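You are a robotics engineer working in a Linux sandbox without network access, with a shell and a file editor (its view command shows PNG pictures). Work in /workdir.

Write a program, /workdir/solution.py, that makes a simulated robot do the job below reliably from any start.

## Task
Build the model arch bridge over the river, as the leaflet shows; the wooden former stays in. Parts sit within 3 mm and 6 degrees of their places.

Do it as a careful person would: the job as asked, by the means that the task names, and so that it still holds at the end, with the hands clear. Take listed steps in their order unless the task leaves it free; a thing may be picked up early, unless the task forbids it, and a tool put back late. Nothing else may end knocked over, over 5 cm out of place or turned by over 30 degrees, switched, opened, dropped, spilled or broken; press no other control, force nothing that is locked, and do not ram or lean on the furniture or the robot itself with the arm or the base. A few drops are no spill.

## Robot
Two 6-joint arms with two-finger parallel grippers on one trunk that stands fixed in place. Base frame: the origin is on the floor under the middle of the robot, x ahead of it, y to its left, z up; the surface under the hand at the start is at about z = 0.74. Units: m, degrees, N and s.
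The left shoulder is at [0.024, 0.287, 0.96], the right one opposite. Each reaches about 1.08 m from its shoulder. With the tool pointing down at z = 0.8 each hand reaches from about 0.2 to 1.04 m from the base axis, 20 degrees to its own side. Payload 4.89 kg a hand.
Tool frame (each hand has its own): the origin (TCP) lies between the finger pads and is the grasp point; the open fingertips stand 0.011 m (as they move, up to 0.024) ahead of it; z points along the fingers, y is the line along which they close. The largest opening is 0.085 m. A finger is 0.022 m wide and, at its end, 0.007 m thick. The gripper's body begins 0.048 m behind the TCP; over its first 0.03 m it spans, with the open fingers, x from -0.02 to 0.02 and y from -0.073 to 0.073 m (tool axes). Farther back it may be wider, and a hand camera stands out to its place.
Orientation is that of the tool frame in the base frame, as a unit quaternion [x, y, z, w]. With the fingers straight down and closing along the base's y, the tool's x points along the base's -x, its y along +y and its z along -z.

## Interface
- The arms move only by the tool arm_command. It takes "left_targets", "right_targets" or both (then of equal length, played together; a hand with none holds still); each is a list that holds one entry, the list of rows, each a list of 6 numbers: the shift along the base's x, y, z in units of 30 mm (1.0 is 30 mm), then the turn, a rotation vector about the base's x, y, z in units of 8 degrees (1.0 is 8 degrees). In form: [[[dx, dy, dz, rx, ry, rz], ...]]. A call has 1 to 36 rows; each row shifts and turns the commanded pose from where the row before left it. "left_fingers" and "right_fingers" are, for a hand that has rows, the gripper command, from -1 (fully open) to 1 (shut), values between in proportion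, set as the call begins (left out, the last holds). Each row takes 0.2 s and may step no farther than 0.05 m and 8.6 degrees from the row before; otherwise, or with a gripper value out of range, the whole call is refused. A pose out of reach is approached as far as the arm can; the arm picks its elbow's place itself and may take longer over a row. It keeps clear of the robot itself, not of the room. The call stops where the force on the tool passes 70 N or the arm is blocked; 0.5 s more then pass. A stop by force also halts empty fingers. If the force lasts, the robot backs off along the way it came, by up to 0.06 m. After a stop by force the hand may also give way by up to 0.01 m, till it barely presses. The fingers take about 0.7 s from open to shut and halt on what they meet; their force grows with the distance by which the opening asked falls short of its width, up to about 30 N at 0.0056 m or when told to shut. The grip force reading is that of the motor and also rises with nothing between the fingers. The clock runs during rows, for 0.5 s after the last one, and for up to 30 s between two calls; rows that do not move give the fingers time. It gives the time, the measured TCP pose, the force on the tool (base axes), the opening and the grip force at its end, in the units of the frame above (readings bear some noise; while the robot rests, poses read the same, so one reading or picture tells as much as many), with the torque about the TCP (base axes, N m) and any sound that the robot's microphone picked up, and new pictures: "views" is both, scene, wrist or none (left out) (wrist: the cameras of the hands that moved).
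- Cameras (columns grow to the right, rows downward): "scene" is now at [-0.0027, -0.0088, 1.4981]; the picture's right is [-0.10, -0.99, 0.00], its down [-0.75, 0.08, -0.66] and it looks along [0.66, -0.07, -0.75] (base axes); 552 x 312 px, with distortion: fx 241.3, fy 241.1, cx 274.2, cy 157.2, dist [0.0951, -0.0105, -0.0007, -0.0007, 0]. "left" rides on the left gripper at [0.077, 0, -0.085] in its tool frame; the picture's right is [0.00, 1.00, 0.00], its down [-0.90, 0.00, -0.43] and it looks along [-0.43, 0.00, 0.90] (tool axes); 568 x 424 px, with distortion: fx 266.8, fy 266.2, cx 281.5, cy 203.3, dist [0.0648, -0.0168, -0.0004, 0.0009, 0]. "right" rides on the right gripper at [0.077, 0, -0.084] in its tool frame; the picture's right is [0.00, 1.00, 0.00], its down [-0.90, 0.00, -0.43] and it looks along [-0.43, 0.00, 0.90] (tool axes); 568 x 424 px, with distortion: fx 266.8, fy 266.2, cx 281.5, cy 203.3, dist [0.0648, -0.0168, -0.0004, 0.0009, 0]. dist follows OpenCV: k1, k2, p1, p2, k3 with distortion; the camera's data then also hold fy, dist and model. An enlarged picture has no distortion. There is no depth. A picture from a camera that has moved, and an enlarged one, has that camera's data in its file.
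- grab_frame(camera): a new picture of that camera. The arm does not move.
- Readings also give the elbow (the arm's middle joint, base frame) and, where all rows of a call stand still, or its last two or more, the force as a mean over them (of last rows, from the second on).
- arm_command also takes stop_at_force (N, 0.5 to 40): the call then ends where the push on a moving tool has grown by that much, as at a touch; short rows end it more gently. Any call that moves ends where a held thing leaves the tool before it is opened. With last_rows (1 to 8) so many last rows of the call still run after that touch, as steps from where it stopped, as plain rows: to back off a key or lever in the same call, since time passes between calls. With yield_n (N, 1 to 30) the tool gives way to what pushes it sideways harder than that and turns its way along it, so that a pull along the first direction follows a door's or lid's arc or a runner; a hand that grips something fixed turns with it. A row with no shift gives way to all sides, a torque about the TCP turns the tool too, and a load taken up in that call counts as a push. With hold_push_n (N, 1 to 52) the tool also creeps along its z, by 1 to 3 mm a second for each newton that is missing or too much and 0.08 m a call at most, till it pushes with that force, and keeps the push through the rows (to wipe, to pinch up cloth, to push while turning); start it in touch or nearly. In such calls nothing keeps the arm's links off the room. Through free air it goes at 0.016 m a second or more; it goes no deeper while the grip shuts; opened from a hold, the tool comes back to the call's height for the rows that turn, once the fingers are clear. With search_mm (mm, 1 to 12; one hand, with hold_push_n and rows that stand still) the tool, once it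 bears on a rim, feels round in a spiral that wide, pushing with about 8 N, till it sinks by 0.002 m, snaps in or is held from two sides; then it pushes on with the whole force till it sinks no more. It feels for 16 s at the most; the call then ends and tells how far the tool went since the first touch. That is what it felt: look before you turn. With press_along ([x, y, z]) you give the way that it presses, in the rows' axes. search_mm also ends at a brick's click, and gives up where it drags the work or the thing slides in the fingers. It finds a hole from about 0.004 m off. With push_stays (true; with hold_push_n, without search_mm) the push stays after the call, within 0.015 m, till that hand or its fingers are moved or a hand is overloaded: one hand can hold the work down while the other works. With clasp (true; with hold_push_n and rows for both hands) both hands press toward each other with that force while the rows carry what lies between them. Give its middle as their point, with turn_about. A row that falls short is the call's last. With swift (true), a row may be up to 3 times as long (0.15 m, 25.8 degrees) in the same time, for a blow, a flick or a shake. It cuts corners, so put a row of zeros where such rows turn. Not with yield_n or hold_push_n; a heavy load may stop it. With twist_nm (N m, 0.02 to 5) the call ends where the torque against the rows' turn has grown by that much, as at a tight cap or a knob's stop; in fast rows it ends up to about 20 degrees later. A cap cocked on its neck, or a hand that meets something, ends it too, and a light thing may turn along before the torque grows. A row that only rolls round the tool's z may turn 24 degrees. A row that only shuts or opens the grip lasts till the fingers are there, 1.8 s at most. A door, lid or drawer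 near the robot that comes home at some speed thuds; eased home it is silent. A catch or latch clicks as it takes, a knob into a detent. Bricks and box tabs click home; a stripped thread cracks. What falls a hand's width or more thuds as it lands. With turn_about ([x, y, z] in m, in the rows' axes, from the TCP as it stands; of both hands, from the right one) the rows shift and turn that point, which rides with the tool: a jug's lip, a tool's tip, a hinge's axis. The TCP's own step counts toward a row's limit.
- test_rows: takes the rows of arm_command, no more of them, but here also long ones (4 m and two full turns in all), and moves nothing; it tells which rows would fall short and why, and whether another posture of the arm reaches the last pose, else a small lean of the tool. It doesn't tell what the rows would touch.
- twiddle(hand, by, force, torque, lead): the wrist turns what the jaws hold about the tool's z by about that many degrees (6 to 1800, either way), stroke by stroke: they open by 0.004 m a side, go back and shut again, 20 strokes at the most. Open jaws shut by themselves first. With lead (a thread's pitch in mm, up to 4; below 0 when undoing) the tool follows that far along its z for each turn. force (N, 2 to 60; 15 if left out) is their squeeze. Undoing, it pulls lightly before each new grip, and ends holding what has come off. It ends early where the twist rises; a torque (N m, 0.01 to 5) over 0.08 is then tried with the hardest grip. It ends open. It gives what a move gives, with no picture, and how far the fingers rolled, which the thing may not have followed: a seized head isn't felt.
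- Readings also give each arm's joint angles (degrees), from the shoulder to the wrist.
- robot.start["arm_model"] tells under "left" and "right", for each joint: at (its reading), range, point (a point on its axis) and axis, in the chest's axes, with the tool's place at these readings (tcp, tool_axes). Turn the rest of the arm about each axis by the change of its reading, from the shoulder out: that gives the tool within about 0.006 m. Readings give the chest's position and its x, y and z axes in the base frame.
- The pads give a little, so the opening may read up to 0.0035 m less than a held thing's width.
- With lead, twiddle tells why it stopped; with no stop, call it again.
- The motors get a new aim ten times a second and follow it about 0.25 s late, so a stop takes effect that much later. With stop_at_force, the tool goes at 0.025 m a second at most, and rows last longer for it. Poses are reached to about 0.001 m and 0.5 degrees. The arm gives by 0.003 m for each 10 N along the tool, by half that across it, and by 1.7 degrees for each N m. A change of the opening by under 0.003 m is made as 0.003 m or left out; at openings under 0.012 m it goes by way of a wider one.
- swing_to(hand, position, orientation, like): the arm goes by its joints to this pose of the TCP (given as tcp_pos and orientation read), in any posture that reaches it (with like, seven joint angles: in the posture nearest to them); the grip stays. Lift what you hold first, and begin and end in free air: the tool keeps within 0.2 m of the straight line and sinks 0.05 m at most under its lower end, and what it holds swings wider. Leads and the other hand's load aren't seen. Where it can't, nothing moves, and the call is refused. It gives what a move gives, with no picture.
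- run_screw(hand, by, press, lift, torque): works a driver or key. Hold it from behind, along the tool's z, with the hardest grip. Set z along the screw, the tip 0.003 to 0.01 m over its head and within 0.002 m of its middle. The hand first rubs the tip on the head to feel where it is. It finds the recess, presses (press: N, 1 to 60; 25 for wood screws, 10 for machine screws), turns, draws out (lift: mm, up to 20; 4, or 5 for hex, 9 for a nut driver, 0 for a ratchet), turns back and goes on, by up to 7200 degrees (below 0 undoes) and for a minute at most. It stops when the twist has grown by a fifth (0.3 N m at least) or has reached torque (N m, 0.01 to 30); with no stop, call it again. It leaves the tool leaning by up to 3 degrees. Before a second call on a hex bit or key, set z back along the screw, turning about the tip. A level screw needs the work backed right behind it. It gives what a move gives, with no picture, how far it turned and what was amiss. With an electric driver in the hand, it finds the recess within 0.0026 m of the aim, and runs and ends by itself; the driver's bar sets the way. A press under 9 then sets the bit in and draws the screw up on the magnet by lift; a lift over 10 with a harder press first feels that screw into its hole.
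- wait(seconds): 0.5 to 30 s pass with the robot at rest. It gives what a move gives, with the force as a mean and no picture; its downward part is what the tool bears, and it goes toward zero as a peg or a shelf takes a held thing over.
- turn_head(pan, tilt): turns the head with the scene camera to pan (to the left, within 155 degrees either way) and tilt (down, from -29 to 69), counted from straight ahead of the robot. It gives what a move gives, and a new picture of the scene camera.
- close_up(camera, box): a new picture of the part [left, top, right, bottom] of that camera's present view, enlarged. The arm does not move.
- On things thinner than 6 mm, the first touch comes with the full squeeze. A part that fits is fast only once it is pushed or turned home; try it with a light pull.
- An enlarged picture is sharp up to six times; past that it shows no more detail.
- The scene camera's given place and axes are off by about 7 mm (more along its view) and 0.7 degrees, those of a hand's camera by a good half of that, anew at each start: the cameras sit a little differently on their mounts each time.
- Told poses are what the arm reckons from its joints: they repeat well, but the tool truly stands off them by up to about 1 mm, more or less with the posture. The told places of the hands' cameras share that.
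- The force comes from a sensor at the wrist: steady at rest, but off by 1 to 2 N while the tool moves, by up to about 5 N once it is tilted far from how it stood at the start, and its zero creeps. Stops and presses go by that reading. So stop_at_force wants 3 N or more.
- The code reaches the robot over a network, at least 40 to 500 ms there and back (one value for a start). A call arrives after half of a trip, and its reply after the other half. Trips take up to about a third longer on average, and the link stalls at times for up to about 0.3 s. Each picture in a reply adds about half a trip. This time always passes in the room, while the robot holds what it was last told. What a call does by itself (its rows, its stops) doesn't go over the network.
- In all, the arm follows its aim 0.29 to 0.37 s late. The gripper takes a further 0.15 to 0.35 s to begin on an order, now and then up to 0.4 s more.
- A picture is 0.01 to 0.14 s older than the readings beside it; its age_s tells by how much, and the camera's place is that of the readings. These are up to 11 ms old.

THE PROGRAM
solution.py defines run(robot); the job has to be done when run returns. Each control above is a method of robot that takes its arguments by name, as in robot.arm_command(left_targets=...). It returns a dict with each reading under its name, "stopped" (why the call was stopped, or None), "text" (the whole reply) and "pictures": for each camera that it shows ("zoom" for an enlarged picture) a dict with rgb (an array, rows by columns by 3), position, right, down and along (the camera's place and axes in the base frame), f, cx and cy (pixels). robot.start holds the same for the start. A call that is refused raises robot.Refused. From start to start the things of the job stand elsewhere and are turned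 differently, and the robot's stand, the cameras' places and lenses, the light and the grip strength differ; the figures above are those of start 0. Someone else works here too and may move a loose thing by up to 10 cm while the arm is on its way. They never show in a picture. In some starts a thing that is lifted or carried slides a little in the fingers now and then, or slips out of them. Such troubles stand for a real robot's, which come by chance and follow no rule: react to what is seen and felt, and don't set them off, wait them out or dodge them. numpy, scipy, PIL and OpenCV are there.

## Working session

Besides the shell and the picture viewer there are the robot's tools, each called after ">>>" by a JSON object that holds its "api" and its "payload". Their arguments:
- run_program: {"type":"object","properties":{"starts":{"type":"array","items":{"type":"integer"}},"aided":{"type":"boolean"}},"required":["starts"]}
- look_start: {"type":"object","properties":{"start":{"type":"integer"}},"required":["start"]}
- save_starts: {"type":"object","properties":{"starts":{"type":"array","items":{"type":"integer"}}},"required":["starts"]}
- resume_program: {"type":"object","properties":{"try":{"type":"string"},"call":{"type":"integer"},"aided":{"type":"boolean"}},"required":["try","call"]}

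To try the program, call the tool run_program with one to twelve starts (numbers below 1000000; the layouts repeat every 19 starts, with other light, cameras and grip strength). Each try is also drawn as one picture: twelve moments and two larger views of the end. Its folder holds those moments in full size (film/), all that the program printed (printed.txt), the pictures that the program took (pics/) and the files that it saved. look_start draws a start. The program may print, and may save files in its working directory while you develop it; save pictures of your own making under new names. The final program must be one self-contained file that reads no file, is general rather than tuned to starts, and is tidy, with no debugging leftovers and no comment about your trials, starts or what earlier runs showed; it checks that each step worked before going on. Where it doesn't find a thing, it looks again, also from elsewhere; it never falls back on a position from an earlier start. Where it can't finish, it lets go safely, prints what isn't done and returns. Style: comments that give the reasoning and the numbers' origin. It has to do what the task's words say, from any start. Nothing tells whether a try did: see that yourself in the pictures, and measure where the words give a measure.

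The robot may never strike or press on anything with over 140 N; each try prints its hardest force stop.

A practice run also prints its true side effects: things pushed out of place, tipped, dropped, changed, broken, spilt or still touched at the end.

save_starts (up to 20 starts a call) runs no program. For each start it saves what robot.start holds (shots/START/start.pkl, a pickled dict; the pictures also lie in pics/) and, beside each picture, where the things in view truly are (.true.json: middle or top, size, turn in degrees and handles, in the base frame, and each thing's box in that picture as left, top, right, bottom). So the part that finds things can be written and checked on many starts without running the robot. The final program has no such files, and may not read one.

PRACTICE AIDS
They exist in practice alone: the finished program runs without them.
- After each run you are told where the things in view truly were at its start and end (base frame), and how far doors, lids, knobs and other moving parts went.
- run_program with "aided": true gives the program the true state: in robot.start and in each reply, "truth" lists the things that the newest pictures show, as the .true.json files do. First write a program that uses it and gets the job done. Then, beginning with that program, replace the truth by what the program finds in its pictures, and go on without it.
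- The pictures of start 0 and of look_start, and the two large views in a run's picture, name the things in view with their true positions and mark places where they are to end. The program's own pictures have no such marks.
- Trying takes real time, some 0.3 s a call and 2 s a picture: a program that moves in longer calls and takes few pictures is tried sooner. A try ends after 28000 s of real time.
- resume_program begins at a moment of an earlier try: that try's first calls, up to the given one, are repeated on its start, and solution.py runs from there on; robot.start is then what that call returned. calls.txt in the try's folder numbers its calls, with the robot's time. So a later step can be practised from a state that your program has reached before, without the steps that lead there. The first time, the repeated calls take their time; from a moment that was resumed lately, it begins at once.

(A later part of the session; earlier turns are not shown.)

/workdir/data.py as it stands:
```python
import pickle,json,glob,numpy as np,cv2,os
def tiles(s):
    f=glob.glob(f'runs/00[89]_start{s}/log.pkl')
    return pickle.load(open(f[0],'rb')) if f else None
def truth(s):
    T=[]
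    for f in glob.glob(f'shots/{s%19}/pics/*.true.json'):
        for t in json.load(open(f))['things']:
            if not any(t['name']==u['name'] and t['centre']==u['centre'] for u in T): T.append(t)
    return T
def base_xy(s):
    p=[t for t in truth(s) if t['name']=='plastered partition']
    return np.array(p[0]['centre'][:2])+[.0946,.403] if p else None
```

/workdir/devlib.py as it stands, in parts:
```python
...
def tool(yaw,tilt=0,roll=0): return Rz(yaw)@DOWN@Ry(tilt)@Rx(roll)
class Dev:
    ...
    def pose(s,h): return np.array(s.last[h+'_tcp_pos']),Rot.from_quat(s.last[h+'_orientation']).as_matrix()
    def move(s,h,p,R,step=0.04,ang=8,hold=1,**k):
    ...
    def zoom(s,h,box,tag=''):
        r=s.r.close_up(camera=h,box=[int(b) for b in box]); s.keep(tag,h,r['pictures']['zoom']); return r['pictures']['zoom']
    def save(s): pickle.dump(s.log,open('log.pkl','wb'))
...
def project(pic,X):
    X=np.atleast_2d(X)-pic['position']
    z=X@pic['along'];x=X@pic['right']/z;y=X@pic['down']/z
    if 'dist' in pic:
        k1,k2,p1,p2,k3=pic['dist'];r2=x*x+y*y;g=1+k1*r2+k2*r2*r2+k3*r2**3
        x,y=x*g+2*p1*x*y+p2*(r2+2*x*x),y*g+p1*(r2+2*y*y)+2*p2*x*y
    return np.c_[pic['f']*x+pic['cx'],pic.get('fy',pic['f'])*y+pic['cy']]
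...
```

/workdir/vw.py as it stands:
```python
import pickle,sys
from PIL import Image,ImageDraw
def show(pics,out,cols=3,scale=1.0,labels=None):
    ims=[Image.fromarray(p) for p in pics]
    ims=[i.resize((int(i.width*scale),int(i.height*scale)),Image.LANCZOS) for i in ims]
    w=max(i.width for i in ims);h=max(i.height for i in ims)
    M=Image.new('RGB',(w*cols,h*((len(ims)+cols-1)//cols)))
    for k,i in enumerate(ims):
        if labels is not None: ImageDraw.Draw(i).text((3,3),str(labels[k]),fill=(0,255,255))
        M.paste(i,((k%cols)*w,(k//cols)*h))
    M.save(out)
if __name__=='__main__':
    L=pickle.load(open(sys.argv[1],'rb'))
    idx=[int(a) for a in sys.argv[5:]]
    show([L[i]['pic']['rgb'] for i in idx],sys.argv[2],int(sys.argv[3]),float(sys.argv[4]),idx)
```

View /workdir/v/a.png

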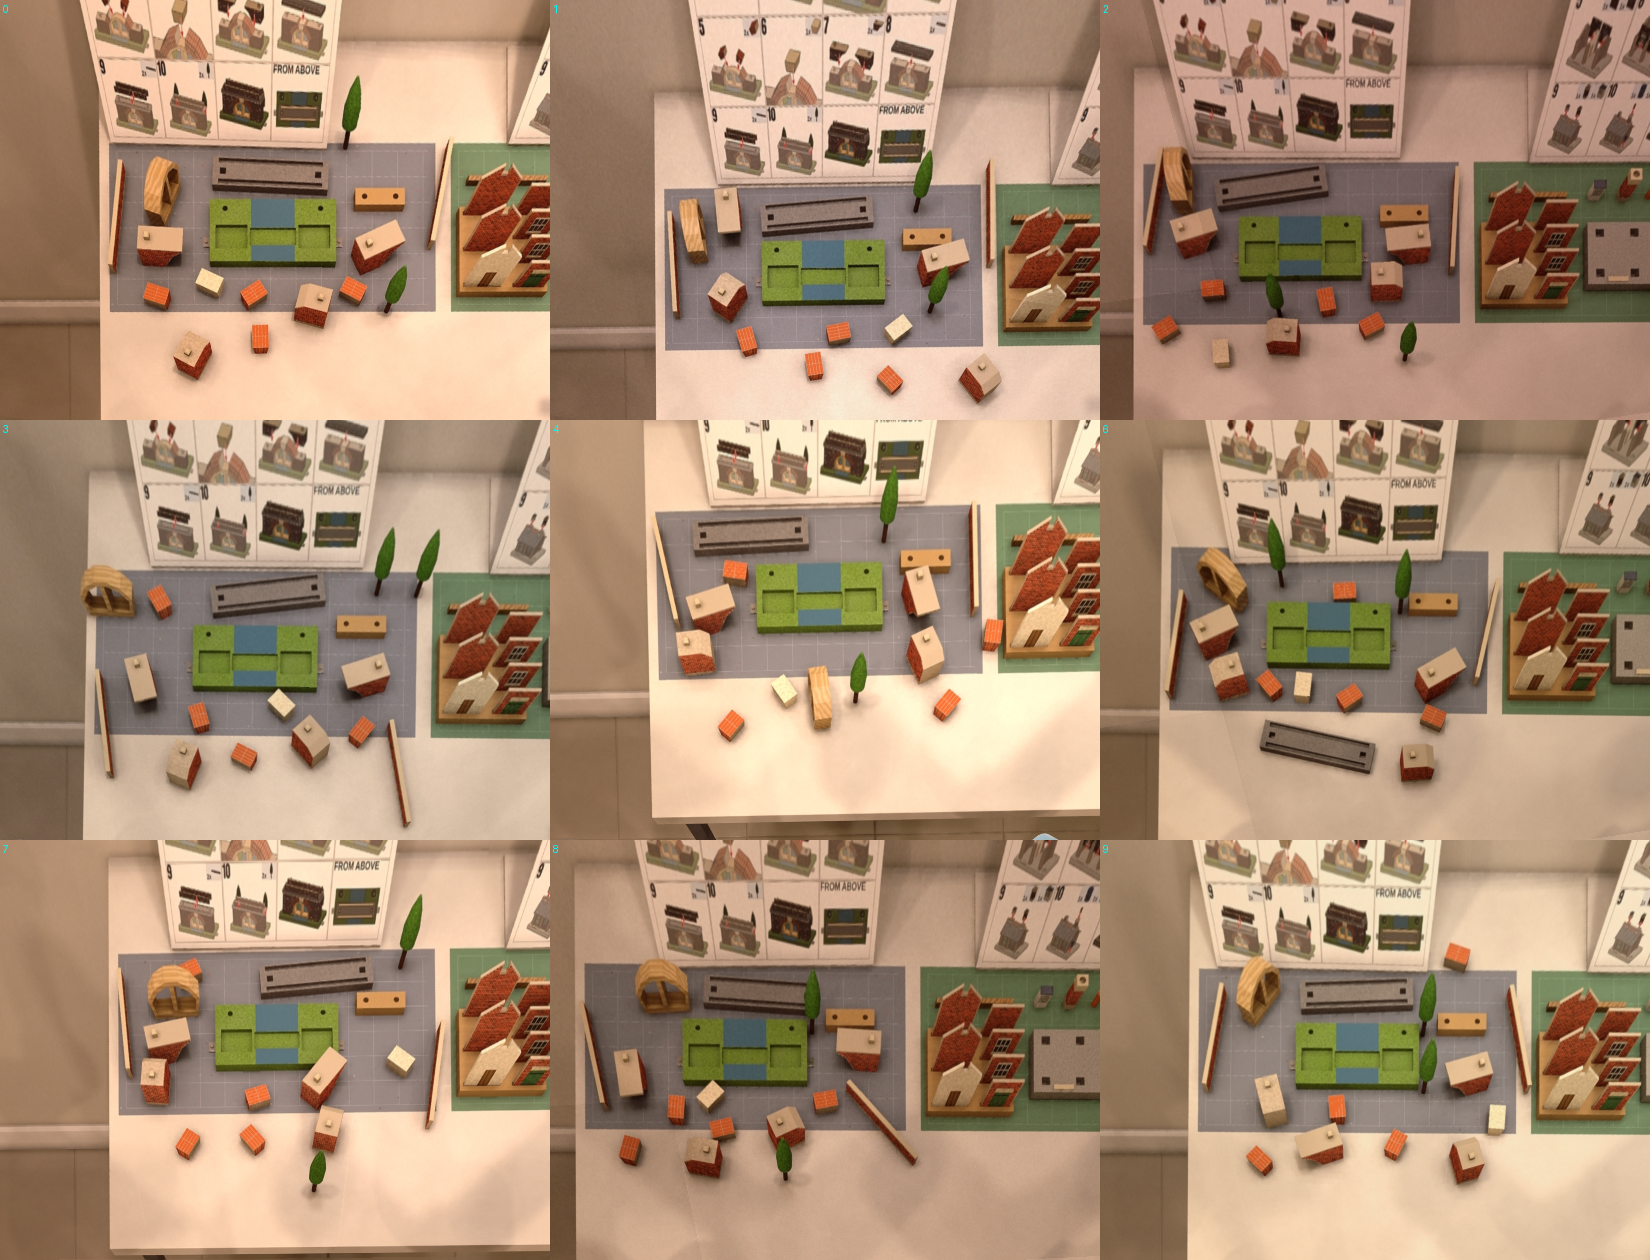

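View /workdir/v/b.png

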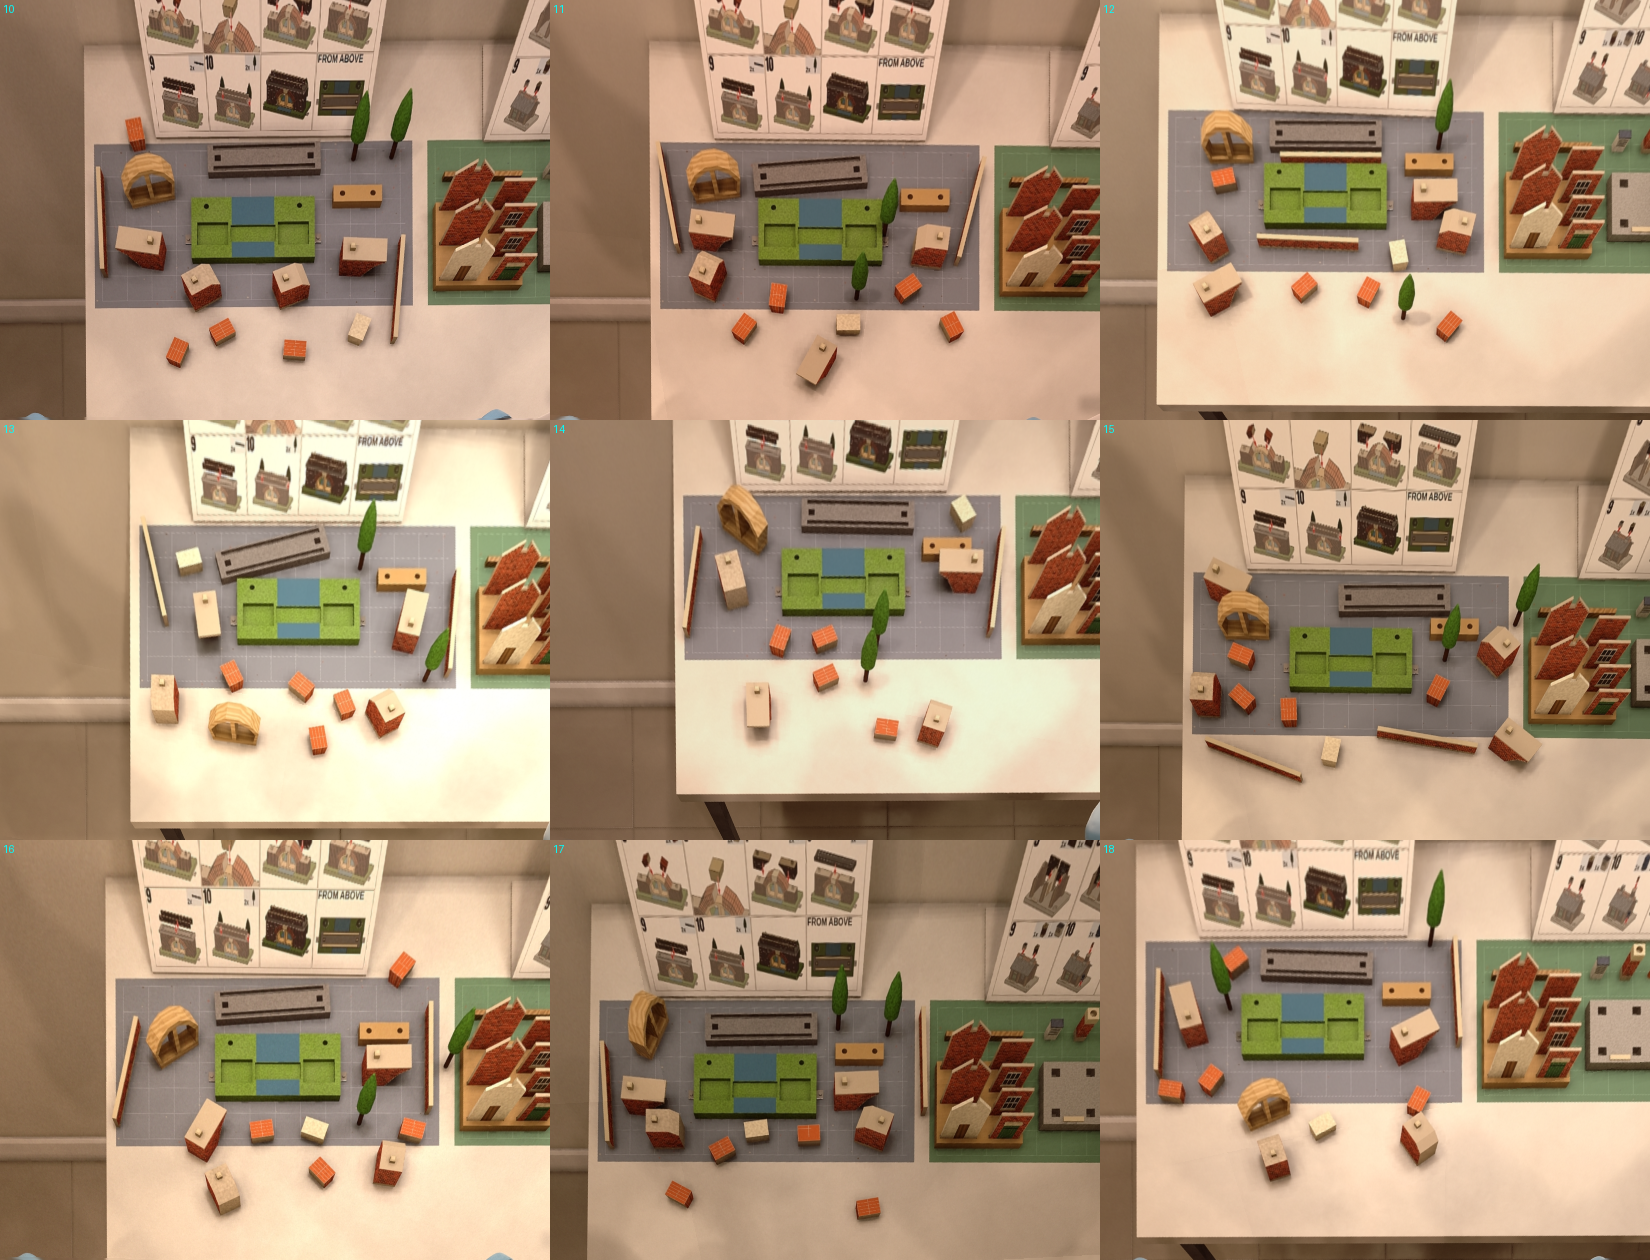

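```bash
cd /workdir && cat > body.py <<'E'
def run(robot):
    d=Dev(robot)
    d.move('right',[0.40,-0.58,1.08],tool(0))
    c=robot.start['pictures']['scene']
    p=np.array([.5,-.05,1.0]);v=p-c['position'];v/=np.linalg.norm(v)
    z=np.array([0,-1,0.])+.0*v;z=z+np.array([.75,0,.66])*-.5;z-=v*(z@v);z/=np.linalg.norm(z)
    d.move('left',p+[0,0,.03],tool(-90))
    for x in (-v,np.cross(z,v),-np.cross(z,v)):
        R=np.c_[x,np.cross(z,x),z]
        d.move('left',p,R,left_fingers=-.3)
        u=project(c,p-z*.11)[0]
        pic=d.zoom('scene',[u[0]-80,u[1]-46,u[0]+80,u[1]+46],'hand')
        d.log[-1]['p'],d.log[-1]['R']=d.pose('left');d.log[-1]['opening']=d.last['left_opening']
    print({k:(type(v).__name__) for k,v in d.last.items()});print(d.last['text'])
    print(robot.start['arm_model']['left']['range'],robot.start['arm_model']['right']['range'])
    print({k:v for k,v in pic.items() if k!='rgb'})
    r=robot.turn_head(pan=0,tilt=50);print(r['text'],list(r.keys()))
    d.save()
E
cat devlib.py body.py > solution.py
```

```text
(no output)
```

>>> {"api": "run_program", "payload": {"starts": [0]}}

```text
start 0: the program ran to its end; ended at 21 s after 9 calls; force stops 0; side effects: none; picture: runs/010_start0/film.png
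truly, at the start (base frame, m): brick abutment middle [0.473, 0.123, 0.765], turned 152.0 degrees; curved brick spandrel middle [0.68, 0.181, 0.763], turned 87.0 degrees; brick abutment middle [0.565, -0.105, 0.765], turned -105.0 degrees; curved brick spandrel middle [0.678, -0.23, 0.763], turned 115.0 degrees; wooden arch former middle [0.78, 0.179, 0.77], turned -20.0 degrees; brick arch segment middle [0.594, 0.007, 0.749], turned 33.0 degrees; brick arch segment middle [0.601, -0.184, 0.749], turned 153.0 degrees; brick arch segment middle [0.511, -0.005, 0.749], turned -88.0 degrees; brick arch segment middle [0.592, 0.194, 0.749], turned 162.0 degrees; keystone middle [0.617, 0.092, 0.749], turned -25.0 degrees; road deck middle [0.83, -0.026, 0.746], turned -93.0 degrees; parapet wall middle [0.744, 0.27, 0.751], turned -6.0 degrees; parapet wall middle [0.789, -0.354, 0.751], turned -11.0 degrees; model poplar tree middle [0.89, -0.173, 0.791], turned 177.0 degrees; model poplar tree middle [0.571, -0.252, 0.791], turned 131.0 degrees; plastered partition middle [0.611, -0.433, 0.79], turned -90.0 degrees
truly, at the end (base frame, m): brick abutment middle [0.473, 0.123, 0.765], turned 152.0 degrees; curved brick spandrel middle [0.68, 0.181, 0.763], turned 87.0 degrees; brick abutment middle [0.565, -0.105, 0.765], turned -105.0 degrees; curved brick spandrel middle [0.678, -0.23, 0.763], turned 115.0 degrees; wooden arch former middle [0.78, 0.179, 0.77], turned -20.0 degrees; brick arch segment middle [0.594, 0.007, 0.749], turned 33.0 degrees; brick arch segment middle [0.601, -0.184, 0.749], turned 153.0 degrees; brick arch segment middle [0.511, -0.005, 0.749], turned -88.0 degrees; brick arch segment middle [0.592, 0.194, 0.749], turned 162.0 degrees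; keystone middle [0.617, 0.092, 0.749], turned -25.0 degrees; road deck middle [0.83, -0.026, 0.746], turned -93.0 degrees; parapet wall middle [0.744, 0.27, 0.751], turned -6.0 degrees; parapet wall middle [0.789, -0.354, 0.751], turned -11.0 degrees; model poplar tree middle [0.89, -0.173, 0.791], turned 177.0 degrees; model poplar tree middle [0.571, -0.252, 0.791], turned 131.0 degrees; door panel middle [0.611, -0.523, 0.775], turned -90.0 degrees
t position': 'list', 'chest axes': 'list', 'head pan, tilt': 'list', 'pictures': 'dict'}
clock: 19.2
left_tcp_pos: [0.4998, -0.0501, 0.9996]
left_orientation: [0.426, 0.677, -0.589, 0.113]
left_wrist_force: [-1.7, 4.2, -0.3]
left_torque: [-0.14, 0.01, 0.48]
left_opening: 0.0551
left_finger_force: 0.0
left_joint angles: [12.5, 23.0, 0.0, 104.2, 99.7, 18.5, -71.8]
left_elbow: [0.2212, 0.3768, 1.3509]
right_tcp_pos: [0.4001, -0.5799, 1.0798]
right_orientation: [0.001, 1.0, 0.0, 0.0]
right_wrist_force: [0.2, 0.0, 0.2]
right_torque: [-0.01, 0.02, -0.01]
right_opening: 0.0853
right_finger_force: 0.1
right_joint angles: [-46.1, -19.1, 0.0, 114.9, 95.8, 90.0, -46.0]
right_elbow: [-0.0311, -0.315, 1.3621]
left joints allow a turn about the tool's z of: [100.0, -240.0]
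chest position: [0.0, 0.0002, 0.9599]
chest axes: [[1.0, 0.0, 0.0001], [0.0, 1.0, 0.0], [-0.0001, 0.0, 1.0]]
head pan, tilt: [-6.0, 48.5]
[[-170.0, 170.0], [-95.0, 112.0], [0.0, 0.0], [2.0, 164.0], [-66.0, 273.0], [-170.0, 170.0], [-175.0, 175.0]] [[-170.0, 170.0], [-95.0, 112.0], [0.0, 0.0], [2.0, 164.0], [-66.0, 273.0], [-170.0, 170.0], [-175.0, 175.0]]
{'position': array([-0.0027, -0.0088,  1.4981]), 'right': array([-0.1047, -0.9945,  0.    ]), 'down': array([-0.7452,  0.0784, -0.6623]), 'along': array([ 0.6586, -0.0693, -0.7493]), 'f': 833.7, 'cx': 406.9, 'cy': 263.5, 'age_s': 0.051}
clock: 20.5
left_tcp_pos: [0.4999, -0.0501, 0.9997]
left_orientation: [0.425, 0.678, -0.589, 0.113]
left_wrist_force: [-1.3, 4.0, -0.1]
left_torque: [-0.11, 0.02, 0.42]
left_opening: 0.0551
left_finger_force: 0.0
left_joint angles: [12.5, 23.0, 0.0, 104.2, 99.7, 18.5, -71.7]
left_elbow: [0.2212, 0.3768, 1.3509]
right_tcp_pos: [0.4002, -0.5799, 1.0797]
right_orientation: [0.001, 1.0, 0.0, 0.0]
right_wrist_force: [0.6, -0.1, 0.0]
right_torque: [0.01, 0.07, -0.02]
right_opening: 0.0853
right_finger_force: 0.1
right_joint angles: [-46.1, -19.1, 0.0, 114.9, 95.8, 90.0, -46.0]
right_elbow: [-0.0311, -0.315, 1.3621]
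chest position: [0.0001, 0.0002, 0.9599]
chest axes: [[1.0, 0.0, 0.0], [0.0, 1.0, 0.0], [0.0, 0.0, 1.0]]
head pan, tilt: [0.0, 50.0] ['stopped', 'text', 'clock', 'left_tcp_pos', 'left_orientation', 'left_wrist_force', 'left_torque', 'left_opening', 'left_finger_force', 'left_joint angles', 'left_elbow', 'right_tcp_pos', 'right_orientation', 'right_wrist_force', 'right_torque', 'right_opening', 'right_finger_force', 'right_joint angles', 'right_elbow', 'chest position', 'chest axes', 'head pan, tilt', 'pictures']
```

```bash
cd /workdir && cat > t2.py <<'E'
import pickle,cv2,numpy as np
from devlib import *
from vw import show
L=pickle.load(open('runs/010_start0/log.pkl','rb'));ims=[]
for k,e in enumerate(L):
    p=e['pic'];im=cv2.resize((255*(p['rgb']/255)**.6).astype(np.uint8),None,fx=1.5,fy=1.5,interpolation=cv2.INTER_CUBIC)
    for a in range(-120,121,20):
        for z in range(-260,41,20):
            X=e['p']+e['R']@(np.array([0,a,z]) if k==0 else np.array([a,0,z]))/1000
            u=(project(p,X)[0]+.5)*1.5-.5
            cv2.circle(im,tuple(u.round().astype(int)),2 if (a%100==0 and z%100==0) else 1,(0,255,255) if a and z else (255,0,0),-1)
    ims.append(im)
show(ims,'v/a.png',2,1)
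E
python3 t2.py
```

```text
(no output)
```

View /workdir/v/a.png

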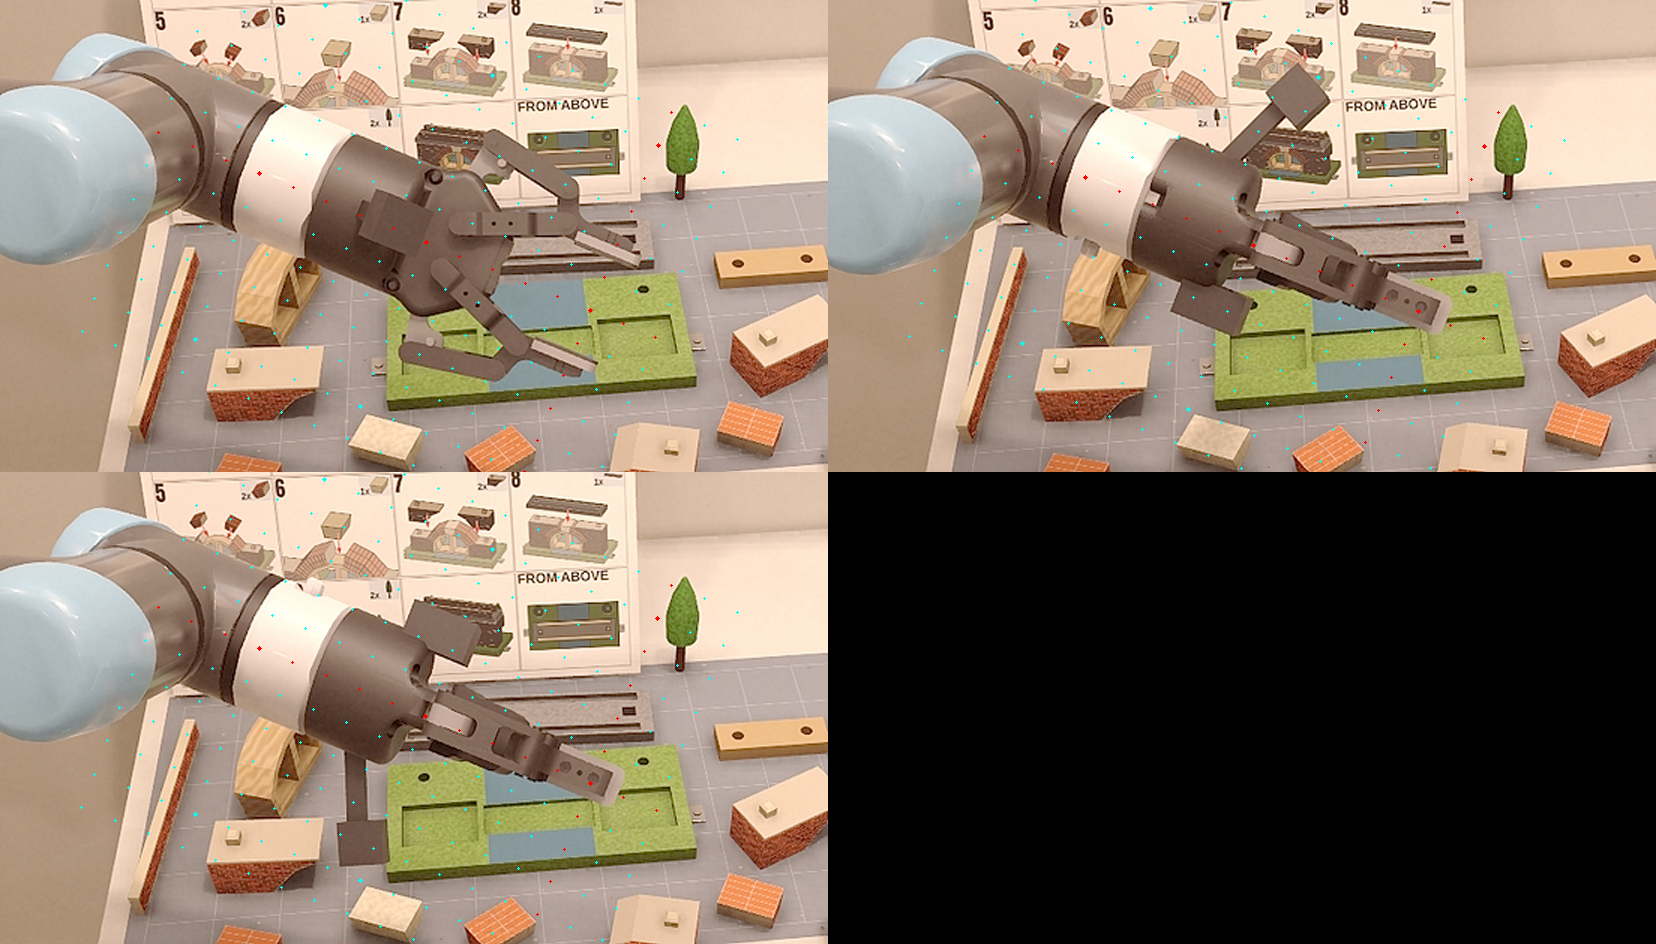

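```bash
cd /workdir
mkdir -p src && cat > src/p1_shapes.py <<'E'
"""Build the model arch bridge in the leaflet's order.

The head camera finds the base, the parts and the things round them. The hand
cameras are calibrated on the base and then measure each part on the table, in
the fingers and in its place. All of this matches solid models to the edges
and colours in enlarged pictures. Grasps and ways are checked against the same
models, and a part is let go only when the arm has felt it at seat height.

Lengths are in mm, angles in degrees, and poses are 4 x 4 matrices.
"""
import itertools
from dataclasses import dataclass

import cv2
import numpy as np
from numpy.linalg import inv, norm
from scipy.ndimage import gaussian_filter1d
from scipy.spatial import ConvexHull
from scipy.spatial.transform import Rotation

TABLE = 740.0  # the table's height as the task gives it; refined on the base
X, Y, Z = np.eye(3)


# ------------------------------------------------------------------- poses

def pose(position=(0, 0, 0), rotation=np.eye(3)):
    matrix = np.eye(4)
    matrix[:3, :3], matrix[:3, 3] = rotation, position
    return matrix


def shift(x=0.0, y=0.0, z=0.0):
    return pose((x, y, z))


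def turn(vector):
    """The turn by a rotation vector in degrees."""
    return pose(rotation=cv2.Rodrigues(np.radians(np.asarray(vector, float)))[0])


def nudge(change):
    """The pose for three shifts and three turns."""
    return pose(change[:3]) @ turn(change[3:6])


def difference(start, end):
    """The shift and the turn, along the outer axes, from one pose to another."""
    rotation = Rotation.from_matrix(end[:3, :3] @ start[:3, :3].T)
    return np.r_[end[:3, 3] - start[:3, 3], rotation.as_rotvec(degrees=True)]


def apply(matrix, points):
    return np.asarray(points) @ matrix[:3, :3].T + matrix[:3, 3]


def unit(vector):
    return vector / (norm(vector, axis=-1, keepdims=True) + 1e-12)


def upending(down):
    """The turn that brings the direction `down` to the bottom."""
    angle = np.degrees(np.arccos(np.clip(-down[2], -1, 1)))
    return turn(angle * unit(np.cross(down, -Z) + 1e-9 * X))


# ------------------------------------------------------------------ solids

def block(xs, ys, zs):
    return np.array(list(itertools.product(xs, ys, zs)), float)


def prism(profile, width):
    """A profile of (x, z) points, drawn out along y."""
    return np.array([(x, y, z) for x, z in profile for y in (-width / 2, width / 2)])


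def mirrored(profile):
    return profile + [(-x, z) for x, z in profile]


def circle(x, y, z, radius, corners=24):
    angles = np.arange(corners) * 2 * np.pi / corners
    return np.c_[x + radius * np.cos(angles), y + radius * np.sin(angles), np.full(corners, z)]


def lathe(profile):
    """A profile of (radius, z) points, turned about z."""
    return np.vstack([circle(0, 0, z, radius) for radius, z in profile])


def rectangle(xs, ys, z):
    return block(xs, ys, [z])[[0, 1, 3, 2]]


def chamfered(corners, size):
    """A solid with its bottom edges broken."""
    low = corners[:, 2] == 0
    foot = corners[low] - size * np.sign(corners[low])
    return np.vstack([corners[~low], corners[low] + size * Z, foot])


def peg(x, z, length):
    """A square peg of 10 mm that tapers to 6 mm over its last 2 mm."""
    return np.vstack([block((x - 5, x + 5), (-5, 5), (z, z + length - 2)),
                      block((x - 3, x + 3), (-3, 3), [z + length])])


def faces_of(corners):
    """The faces of a convex solid as rows (normal, offset), negative inside."""
    planes = ConvexHull(corners).equations
    return planes[np.unique(planes.round(3), axis=0, return_index=True)[1]]


def outside(solids, points):
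    """How far points lie outside the nearest convex solid (too little near corners)."""
    return np.min([(points @ faces[:, :3].T + faces[:, 3]).max(-1) for faces in solids], axis=0)


def hidden(solids, points, eye):
    """Which points a convex solid screens from the eye; grazing by 0.2 mm doesn't count."""
    screened = np.zeros(len(points), bool)
    for faces in solids:
        height = points @ faces[:, :3].T + faces[:, 3] + 0.2
        rise = (eye - points) @ faces[:, :3].T + 1e-9
        crossing = -height / rise
        screened |= (np.where(rise < 0, crossing, 0).max(1).clip(0)
                     < np.where(rise > 0, crossing, 1).min(1).clip(None, 1))
    return screened


def spaced(start, end, step):
    """Points along a line, half a step clear of its ends."""
    count = max(1, round(norm(end - start) / step))
    return start + (np.arange(count)[:, None] + 0.5) / count * (end - start)


class Shape:
    """A union of convex solids, sampled along its edges and over its faces.

    paint(point, normal) names a spot's material, or None where it has no one
    colour. marks are closed lines on upward faces, such as a pocket's rim.
    grips are (closing axis, width, points to grip at), the usual one first.
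    alike is the number of turns about z that look the same, 0 for any turn.
    """

    def __init__(self, name, solids, paint, marks=(), grips=(), alike=1):
        self.name, self.grips, self.alike = name, grips, alike
        self.solids = [faces_of(corners) for corners in solids]
        self.corners = np.vstack(solids)
        self.middle = (self.corners.min(0) + self.corners.max(0)) / 2
        self.radius = norm(self.corners - self.middle, axis=1).max()
        self._sample_edges(solids, marks, step=max(1.5, self.radius / 35))
        self._sample_faces(solids, paint, step=max(3.0, self.radius / 25))
        self.cloud = np.vstack([self.corners, self.edges[::2], self.spots])

    def _sample_edges(self, solids, marks, step):
        rows = []
        for corners, faces in zip(solids, self.solids):
            touching = np.abs(corners @ faces[:, :3].T + faces[:, 3]) < 0.02
            for i, j in itertools.combinations(range(len(faces)), 2):
                ends = corners[touching[:, i] & touching[:, j]]
                if len(ends) < 2:
                    continue
                way = unit(np.cross(faces[i, :3], faces[j, :3]))
                first, last = ends[np.argsort(ends @ way)[[0, -1]]]
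                # Where two solids join flush, at least one side has no open face.
                for point in spaced(first, last, step):
                    beside = point + 0.05 * faces[[i, j], :3] - 0.02 * faces[[j, i], :3]
                    if outside(self.solids, beside).min() > 0.01:
                        rows.append([point, way, faces[i, :3], faces[j, :3]])
        for line in marks:
            normal = unit(np.cross(line[1] - line[0], line[2] - line[1]))
            normal = normal * np.sign(normal[2])
            for first, last in zip(line, np.roll(line, 1, axis=0)):
                rows += [[point, unit(last - first), normal, normal]
                         for point in spaced(first, last, step)]
        self.edges, self.ways, self.left, self.right = np.array(rows).transpose(1, 0, 2)
        # A bend of under 35 degrees shows only where it is part of the outline.
        bend = (self.left * self.right).sum(1)
        self.gentle = (bend > np.cos(np.radians(35))) & (bend < 0.9999)

    def _sample_faces(self, solids, paint, step):
        rows = []
        for corners, faces in zip(solids, self.solids):
            for face in faces:
                rim = corners[np.abs(corners @ face[:3] + face[3]) < 0.02]
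                u = unit(np.cross(face[:3], Z if abs(face[2]) < 0.99 else Y))
                v = np.cross(face[:3], u)
                across, up = (spaced(a * (rim @ a).min(), a * (rim @ a).max(), step) for a in (u, v))
                points = (across[:, None] + up).reshape(-1, 3) - face[3] * face[:3]
                points = points[(outside([faces], points) < 0.02)
                                & (outside(self.solids, points + 0.1 * face[:3]) > 0.05)]
                rows += [[point, face[:3]] for point in points]
        self.spots, self.normals = np.array(rows).transpose(1, 0, 2)
        self.materials = [paint(*row) for row in rows]

    def showing(self, sight):
        """Which edge samples face an eye that lies along `sight` from them."""
        left, right = (self.left * sight).sum(-1) > 0, (self.right * sight).sum(-1) > 0
        return np.where(self.gentle, left != right, left | right)


@dataclass(eq=False)
class Thing:
    shape: Shape
    pose: np.ndarray
    score: float = 0.0

    @property
    def middle(self):
        return apply(self.pose, self.shape.middle)

    @property
    def corners(self):
        return apply(self.pose, self.shape.corners)

    @property
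    def cloud(self):
        return apply(self.pose, self.shape.cloud)


# ----------------------------------------------------------------- the kit
# All sizes were measured on the kit with the hand cameras, to about 0.3 mm.
# A part's x runs along the bridge (outward for abutment and spandrel), its y
# across it, and z up from its bottom. The base's y points away from the trees.

def masonry(point, normal):
    """Brick on the sides and the outer end, plain stone elsewhere."""
    wall = abs(normal[1]) > 0.9 and abs(point[1]) > 20 or normal[0] > 0.9 and point[0] > 29
    return "brick" if wall and point[2] > 4 else "stone"


def voussoir(name, depth, paint):
    """One of the five wedges of the arch, lying on its inner face."""
    return Shape(name, [prism(mirrored([(11.8, 0), (15.6, 17.8)]), depth)], paint, alike=2,
                 grips=[(Y, depth, [(0, 0, 13)]),
                        (Z, 17.8, [(0, y, 8.9) for y in (0, -12, 12)]),
                        (X, 31.2, [(0, 0, 15)])])


BASE = Shape(
    "base", [block((-122, 122), (-72, 48), (0, 13.5))],
    lambda p, n: "river" if abs(p[0]) < 42.2 and abs(p[1]) > 18 and n[2] > 0.9 else "grass",
    marks=[rectangle((-44.7, 44.7), (-16.7, 16.7), 13.5),
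           rectangle((-42.2, 42.2), (-72, 48), 13.5)]
    + [rectangle((49.2 * side, 110.6 * side), (-22.7, 22.7), 13.5) for side in (-1, 1)]
    + [circle(92 * side, -54, 13.5, 4.75, 12) for side in (-1, 1)])
ABUTMENT = Shape(
    "abutment",
    [chamfered(prism([(-30, 0), (30, 0), (30, 44), (-14.4, 44), (-30, 35)], 44), 1.3),
     peg(12, 44, 7)], masonry,
    grips=[(Y, 44, [(0, 0, 29), (12, 0, 29), (-12, 0, 29), (0, 0, 20)]),
           (X, 60, [(0, y, 27) for y in (0, -10, 10)]),
           (Z, 44, [(-5, y, 22) for y in (0, -10, 10)])])
FORMER = Shape(
    "former",
    [chamfered(prism(mirrored([(44, 0), (44, 8.5)]), 32), 1.3),
     prism(mirrored([(44, 8.5), (49.4, 32.3), (33.6, 49.9), (11.9, 59.6)]), 32)],
    lambda p, n: "wood" if abs(n[1]) < 0.9 or p[2] > 51 or p[2] < 7 else None, alike=2,
    grips=[(Y, 32, [(0, 0, 47), (-20, 0, 45), (20, 0, 45), (0, 0, 30)]),
           (Z, 59.6, [(0, y, 29.8) for y in (0, -6, 6)])])
SEGMENT = voussoir("arch segment", 43.2, lambda p, n: "tile" if n[2] > 0.9 or abs(n[1]) > 0.9 else "tan")
KEYSTONE = voussoir("keystone", 46.1, lambda p, n: "cream")
SPANDREL = Shape(
    "spandrel",
    [prism([(-1.8, 0), (42, 0), (42, 36.5), (-23.2, 36.5), (-23.2, 23.9)], 43.4),
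     prism([(-23.2, 23.9), (-23.2, 36.5), (-42, 36.5), (-42, 32.3)], 43.4),
     peg(24, 36.5, 9)], masonry,
    grips=[(Y, 43.4, [(10, 0, 24), (26, 0, 24), (-6, 0, 27), (14, 0, 16)]),
           (Z, 36.5, [(6, y, 18.25) for y in (0, -10, 10)])])
DECK = Shape(
    "deck", [block((-112, 112), (-27.5, 27.5), (0, 11.7))], lambda p, n: "road", alike=2,
    marks=[rectangle((-100.7, 100.7), (15.4 * side, 24.6 * side), 11.7) for side in (-1, 1)]
    + [rectangle((86 * side, 98 * side), (-6, 6), 11.7) for side in (-1, 1)],
    grips=[(Y, 55, [(x, 0, 10) for x in (0, -30, 30, -60, 60, -90, 90)])])
PARAPET = Shape(
    "parapet", [chamfered(block((-100, 100), (-4.25, 4.25), (0, 22)), 1)],
    lambda p, n: "brick" if abs(n[1]) > 0.9 and p[2] < 18 else "stone", alike=2,
    grips=[(Y, 8.5, [(x, 0, 19) for x in (0, -30, 30, -60, 60, -85, 85)]),
           (Z, 22, [(x, 0, 11) for x in (0, -60, 60)])])
TREE = Shape(
    "tree", [lathe([(3, 0), (4, 1), (4, 33)]),
             lathe([(4, 33), (14, 39), (15, 59), (10, 82), (2.5, 102)])],
    lambda p, n: "bark" if p[2] < 33 else "leaf", alike=0,
    grips=[(Y, 29.8, [(0, 0, 55)])])
E
cat > src/p2_vision.py <<'E'


# ---------------------------------------------------------------- pictures

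class View:
    """An undistorted picture with its camera's pose (right, down, along)."""

    def __init__(self, rgb, camera, f, centre, screens=()):
        self.rgb, self.camera, self.f = rgb.astype(np.float32), camera, f
        self.centre = np.asarray(centre, float)
        self.screens = list(screens)  # (solids, pose) of the gripper in front of the lens

    @property
    def eye(self):
        return self.camera[:3, 3]

    def pixels(self, local):
        """The pixels of points that are given in the camera's axes."""
        return local[..., :2] * (self.f / local[..., 2:].clip(1)) + self.centre

    def project(self, points):
        return self.pixels(apply(inv(self.camera), points))

    def contains(self, pixels, border=3):
        return ((pixels > border) & (pixels < np.subtract(self.rgb.shape[1::-1], border + 1))).all(-1)

    def scale(self, point):
        """Pixels per mm at a point."""
        return self.f / max(apply(inv(self.camera), point)[2], 1)

    def sees(self, points, things):
        """Which points lie in the picture with none of the things in front of them."""
        seen = self.contains(self.project(points))
        ray = unit(points.mean(0) - self.eye)
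        spread = norm(np.cross(points - self.eye, ray), axis=1).max()
        near = [(thing.shape.solids, thing.pose) for thing in things
                if norm(np.cross(thing.middle - self.eye, ray)) < spread + thing.shape.radius]
        for solids, place in near + self.screens:
            back = inv(place)
            seen[seen] = ~hidden(solids, apply(back, points[seen]), apply(back, self.eye))
        return seen


def sample(image, pixels):
    pixels = np.asarray(pixels, np.float32)
    return cv2.remap(image, pixels[..., 0], pixels[..., 1], cv2.INTER_LINEAR,
                     borderMode=cv2.BORDER_REPLICATE)


def stitched(views):
    """One view from enlargements that were taken from the same place."""
    if len(views) == 1:
        return views[0]
    f = min(view.f for view in views)
    corners = np.vstack([(np.array([(0, 0), view.rgb.shape[1::-1]]) - view.centre) * f / view.f
                         for view in views])
    centre, size = -corners.min(0), tuple(np.ptp(corners, axis=0).astype(int))
    rgb = np.zeros(size[::-1] + (3,), np.float32)
    for view in views:
        warp = np.c_[np.eye(2) * f / view.f, centre - view.centre * f / view.f]
        cv2.warpAffine(view.rgb, warp, size, rgb, cv2.INTER_LINEAR, cv2.BORDER_TRANSPARENT)
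    return View(rgb, views[0].camera, f, centre, views[0].screens)


# ------------------------------------------------------ fitting to the edges

@dataclass
class Edges:
    """Edge samples of a thing and the pixels at which a picture shows them."""
    points: np.ndarray   # in the thing's frame
    pixels: np.ndarray
    across: np.ndarray   # the edge's normal in the picture
    found: np.ndarray
    trust: np.ndarray
    scale: float         # pixels per mm


def find_edges(view, thing, others, reach):
    """Look for a step of colour up to `reach` mm across each visible edge sample."""
    shape, scale = thing.shape, view.scale(thing.middle)
    chosen = np.flatnonzero(shape.showing(apply(inv(thing.pose), view.eye) - shape.edges))
    chosen = chosen[view.sees(apply(thing.pose, shape.edges[chosen]), [thing, *others])]
    if not len(chosen):
        return None
    points = shape.edges[chosen]
    pixels = view.project(apply(thing.pose, points))
    along = unit(view.project(apply(thing.pose, points + shape.ways[chosen])) - pixels)
    across = along[:, ::-1] * (-1, 1)
    reach = max(reach * scale, 1.5)
    # More blur at a longer reach wipes out mortar lines and keeps true steps.
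    blur = max(0.9, reach / 4)
    steps = np.arange(-np.ceil(reach + 3 * blur), np.ceil(reach + 3 * blur) + 0.1, 0.5)
    line = pixels[:, None] + across[:, None] * steps[:, None]
    profile = np.mean([sample(view.rgb, line + along[:, None] * side * max(1, scale / 2))
                       for side in range(-2, 3)], axis=0)
    profile /= profile.mean((1, 2), keepdims=True) + 25  # as much weight in shadow as in light
    slope = norm(gaussian_filter1d(profile, 2 * blur, axis=1, order=1), axis=2) * 5 * blur
    peaks = (slope >= np.roll(slope, 1, 1)) & (slope >= np.roll(slope, -1, 1)) & (abs(steps) <= reach)
    best = (slope * peaks * np.exp(-(steps / reach) ** 2)).argmax(1).clip(1, len(steps) - 2)
    before, peak, after = (slope[np.arange(len(best)), best + k] for k in (-1, 0, 1))
    offset = steps[best] + 0.25 * ((after - before) / (2 * peak - before - after + 1e-9)).clip(-2, 2)
    # Grain alone gives steps of about 4 %. Shadows blur the edges on the table.
    found = peaks.any(1) & (peak > 0.05)
    trust = found * (peak / 0.15).clip(0, 1)
    trust *= np.where(apply(thing.pose, points)[:, 2] < TABLE + 2.5, 0.3, 1)
    return Edges(points, pixels + across * offset[:, None], across, found, trust, scale)


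def fit(arrange, spread, others=(), reaches=(4, 2.5, 1.5, 1, 0.7)):
    """Fit parameters, expected at zero within `spread`, to the edges in pictures.

    arrange(parameters) gives (view, camera pose, thing) for each thing in each
    picture. Returns the parameters and the share of the edges that agree.
    """
    spread = np.asarray(spread, float)
    values, support = np.zeros(len(spread)), 0.0

    def misses(trial):
        return np.concatenate([
            ((view.pixels(apply(inv(camera) @ thing.pose, edges.points)) - edges.pixels)
             * edges.across).sum(1) for (view, camera, thing), edges in zip(arrange(trial), found) if edges])

    for reach in reaches:
        arranged, found = arrange(values), []
        for view, camera, thing in arranged:
            view.camera = camera
            company = [other for shown, _, other in arranged if shown is view and other is not thing]
            found.append(find_edges(view, thing, [*others, *company], reach))
        if not any(found):
            return values, 0.0
        trust, good, scale = (np.concatenate(column) for column in zip(*[
            (edges.trust, edges.found, np.full(len(edges.found), edges.scale)) for edges in found if edges]))
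        # Errors of model and lens are shared between neighbouring samples, so a
        # sample counts as good to no better than 0.7 mm or a pixel.
        noise, tolerance = np.maximum(0.7 * scale, 1), np.maximum(reach / 3 * scale, 0.5)
        start, origin = misses(values), values
        slopes = np.array([(misses(values + step) - start) * 100
                           for step in np.diag(spread / 100)]).T
        for _ in range(5):
            miss = start + slopes @ ((values - origin) / spread)
            weighted = slopes.T * trust / noise ** 2 / (1 + (miss / tolerance) ** 2)
            values = values - spread * np.linalg.solve(
                weighted @ slopes + np.eye(len(spread)), weighted @ miss + values / spread)
        support = np.mean(good & (np.abs(misses(values)) < np.maximum(0.6 * scale, 1)))
    for view, camera, _ in arrange(values):
        view.camera = camera
    return values, support


def fitted(view, thing, others, spread, frame=None, **options):
    """The thing moved onto its edges, by about `spread` along and about the frame's axes.

    The default frame has the robot's axes and lies in the thing's middle.
    """
    frame = pose(thing.middle) if frame is None else frame
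    local = inv(frame) @ thing.pose
    values, support = fit(
        lambda change: [(view, view.camera, Thing(thing.shape, frame @ nudge(change) @ local))],
        spread, [other for other in others if other is not thing], **options)
    return Thing(thing.shape, frame @ nudge(values) @ local, support)


ON_TABLE = (5, 5, 0.01, 0.01, 0.01, 8)  # a spread that lets a thing slide and turn only
E
cat > dv.py <<'E'
import os;os.environ['OMP_NUM_THREADS']='1';os.environ['OPENBLAS_NUM_THREADS']='1'
import glob,time,pickle
exec(''.join(open(f).read() for f in sorted(glob.glob('/workdir/src/p*.py'))))
from data import tiles,truth,base_xy
from vw import show
np.set_printoptions(precision=2,suppress=True,linewidth=170)
KIND={'brick abutment':ABUTMENT,'curved brick spandrel':SPANDREL,'wooden arch former':FORMER,'brick arch segment':SEGMENT,'keystone':KEYSTONE,'road deck':DECK,'parapet wall':PARAPET,'model poplar tree':TREE}
def true_things(s):
    return [Thing(KIND[t['name']],shift(t['centre'][0]*1000,t['centre'][1]*1000,740)@turn(Z*t['yaw'])) for t in truth(s) if t['name'] in KIND]
BASES={1:(655.6,-80),3:(705.6,20),17:(705.6,120)}
def true_base(s):
    b=BASES[s] if s in BASES else base_xy(s)*1000
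    return Thing(BASE,shift(*b,740)@turn(Z*90))
def as_view(p):
    C=np.c_[p['right'],p['down'],p['along']];u,_,vt=np.linalg.svd(C)
    rgb=p['rgb']
    if 'dist' in p:
        K=np.array([[p['f'],0,p['cx']],[0,p['fy'],p['cy']],[0,0,1]]);K2=K.copy();K2[1,1]=p['f']
        rgb=cv2.undistort(rgb,K,np.array(p['dist']),None,K2)
    return View(rgb,pose(np.array(p['position'])*1000,u@vt),p['f'],(p['cx'],p['cy']))
def scene_view(s): return stitched([as_view(e['pic']) for e in tiles(s)[1:]])
def draw(view,things,k=1,col=(0,255,255),im=None,crop=False,others=()):
    if im is None: im=cv2.resize(view.rgb.clip(0,255).astype(np.uint8),None,fx=k,fy=k,interpolation=cv2.INTER_CUBIC)
    U=[]
    for t in things:
        P=apply(t.pose,t.shape.edges[t.shape.showing(apply(inv(t.pose),view.eye)-t.shape.edges)]);P=P[view.sees(P,list(things)+list(others))]
        u=((view.project(P)+.5)*k-.5).round().astype(int);U.append(u)
        for a in u:
            if k>=2: cv2.circle(im,tuple(a),1,col,-1)
            else: im[a[1],a[0]]=col
    if crop:
        U=np.vstack(U);a=(U.min(0)-20).clip(0);b=U.max(0)+20;im=im[a[1]:b[1],a[0]:b[0]]
    return im
E
cat > t3.py <<'E'
from dv import *
for sh in [BASE]+list(KIND.values()): print(sh.name,len(sh.edges),len(sh.spots),len(sh.cloud))
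cams={}
for s in range(19):
    if s==5: continue
    v=scene_view(s);T=true_things(s);c0=v.camera.copy();t0=time.time()
    use=[t for t in T if t.shape is not TREE]
    val,sup=fit(lambda p:[(v,c0@nudge(p),t) for t in use],[7,7,10,.7,.7,.7],[t for t in T if t.shape is TREE],reaches=(22,16,12,8,5,3,2,1.5,1))
    b=true_base(s);f=fitted(v,b,T,ON_TABLE,reaches=(30,20,10,5,3,2,1))
    print(s,val,round(sup,2),'base',f.pose[:2,3],difference(b.pose,f.pose)[5].round(2),round(f.score,2),round(time.time()-t0,1),v.rgb.shape,v.f)
    cams[s]=(v.camera,f.pose)
    if s==0: show([draw(v,T+[f],2,crop=True)],'v/a.png',1,1)
pickle.dump(cams,open('cams.pkl','wb'))
E
python3 t3.py
```

```text
base 694 2248 2603
abutment 613 1598 1931
spandrel 511 1564 1850
former 658 2058 2415
arch segment 238 524 651
keystone 246 554 685
deck 644 1512 1842
parapet 466 822 1067
tree 1992 920 2108
0 [-2.36  3.06 13.49 -0.15  0.43  0.03] 0.84 base [705.69 -30.13] -0.08 0.99 0.6 (617, 1363, 3) 891.9
1 [-0.02 -3.44  4.03  0.61  0.15  0.63] 0.83 base [653.21 -98.14] -3.95 0.38 0.5 (612, 1308, 3) 829.3
2 [-1.16 -3.35  2.18  0.66  0.16  0.21] 0.87 base [705.66 119.88] 0.06 0.98 0.5 (614, 1322, 3) 840.0
3 [ 6.86  0.57  6.    0.11 -0.93 -0.39] 0.81 base [705.72  19.96] -0.07 0.98 0.5 (610, 1344, 3) 867.1
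4 [ 0.81  3.39  1.81 -0.48  0.57  0.87] 0.83 base [805.62 -29.81] -0.03 0.99 0.6 (612, 1453, 3) 977.7
6 [-0.78 -0.1  -5.26  0.2  -0.27 -0.53] 0.84 base [755.62  69.88] -0.06 0.98 0.5 (619, 1326, 3) 848.4
7 [ -4.91 -45.54   3.84  -1.9    0.11   0.09] 0.64 base [801.23 -29.6 ] 0.31 0.66 0.5 (608, 1452, 3) 989.7
8 [-3.58 -3.18 -1.63 -0.18  0.69 -0.25] 0.85 base [755.58 119.79] -0.01 0.98 0.6 (614, 1411, 3) 943.5
9 [-10.05  -2.38  -1.36   0.18  -0.16  -0.26] 0.82 base [755.8   19.68] -0.05 0.98 0.6 (616, 1384, 3) 909.4
10 [ -3.75   7.35 -17.69  -0.26  -0.09   0.49] 0.85 base [705.74  19.75] -0.09 0.99 0.6 (614, 1468, 3) 1007.4
11 [ 0.97  1.84 -8.62 -0.29  0.62 -0.3 ] 0.85 base [705.97 -30.29] -0.07 0.98 0.6 (616, 1360, 3) 892.5
12 [ 0.1  -0.52 -0.77  0.59  0.03 -0.23] 0.83 base [806.06  69.78] 0.0 0.98 0.6 (614, 1411, 3) 929.7
13 [-1.75 -3.15 -7.31  0.16  0.33 -0.12] 0.86 base [805.82 -80.11] 0.03 0.99 0.5 (612, 1288, 3) 796.1
14 [  4.18  -4.63 -11.41  -0.19   0.57   0.07] 0.86 base [855.91 -79.93] 0.01 0.98 0.5 (613, 1296, 3) 804.4
15 [ -2.01   5.63 -10.56   0.49   0.07  -0.48] 0.86 base [706.09  19.88] -0.02 0.99 0.6 (610, 1439, 3) 976.8
16 [-4.87  6.8  -2.72 -0.44  0.06  0.06] 0.83 base [705.76 -30.07] 0.03 0.98 0.6 (613, 1447, 3) 989.3
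17 [-0.17 -1.37 -0.04  0.62 -0.5  -0.07] 0.84 base [706.04 119.88] -0.06 0.97 0.6 (615, 1415, 3) 947.8
18 [ -8.2    3.06 -13.48   0.13   0.03   0.17] 0.87 base [805.91 120.16] -0.05 0.98 0.5 (612, 1266, 3) 769.3
```

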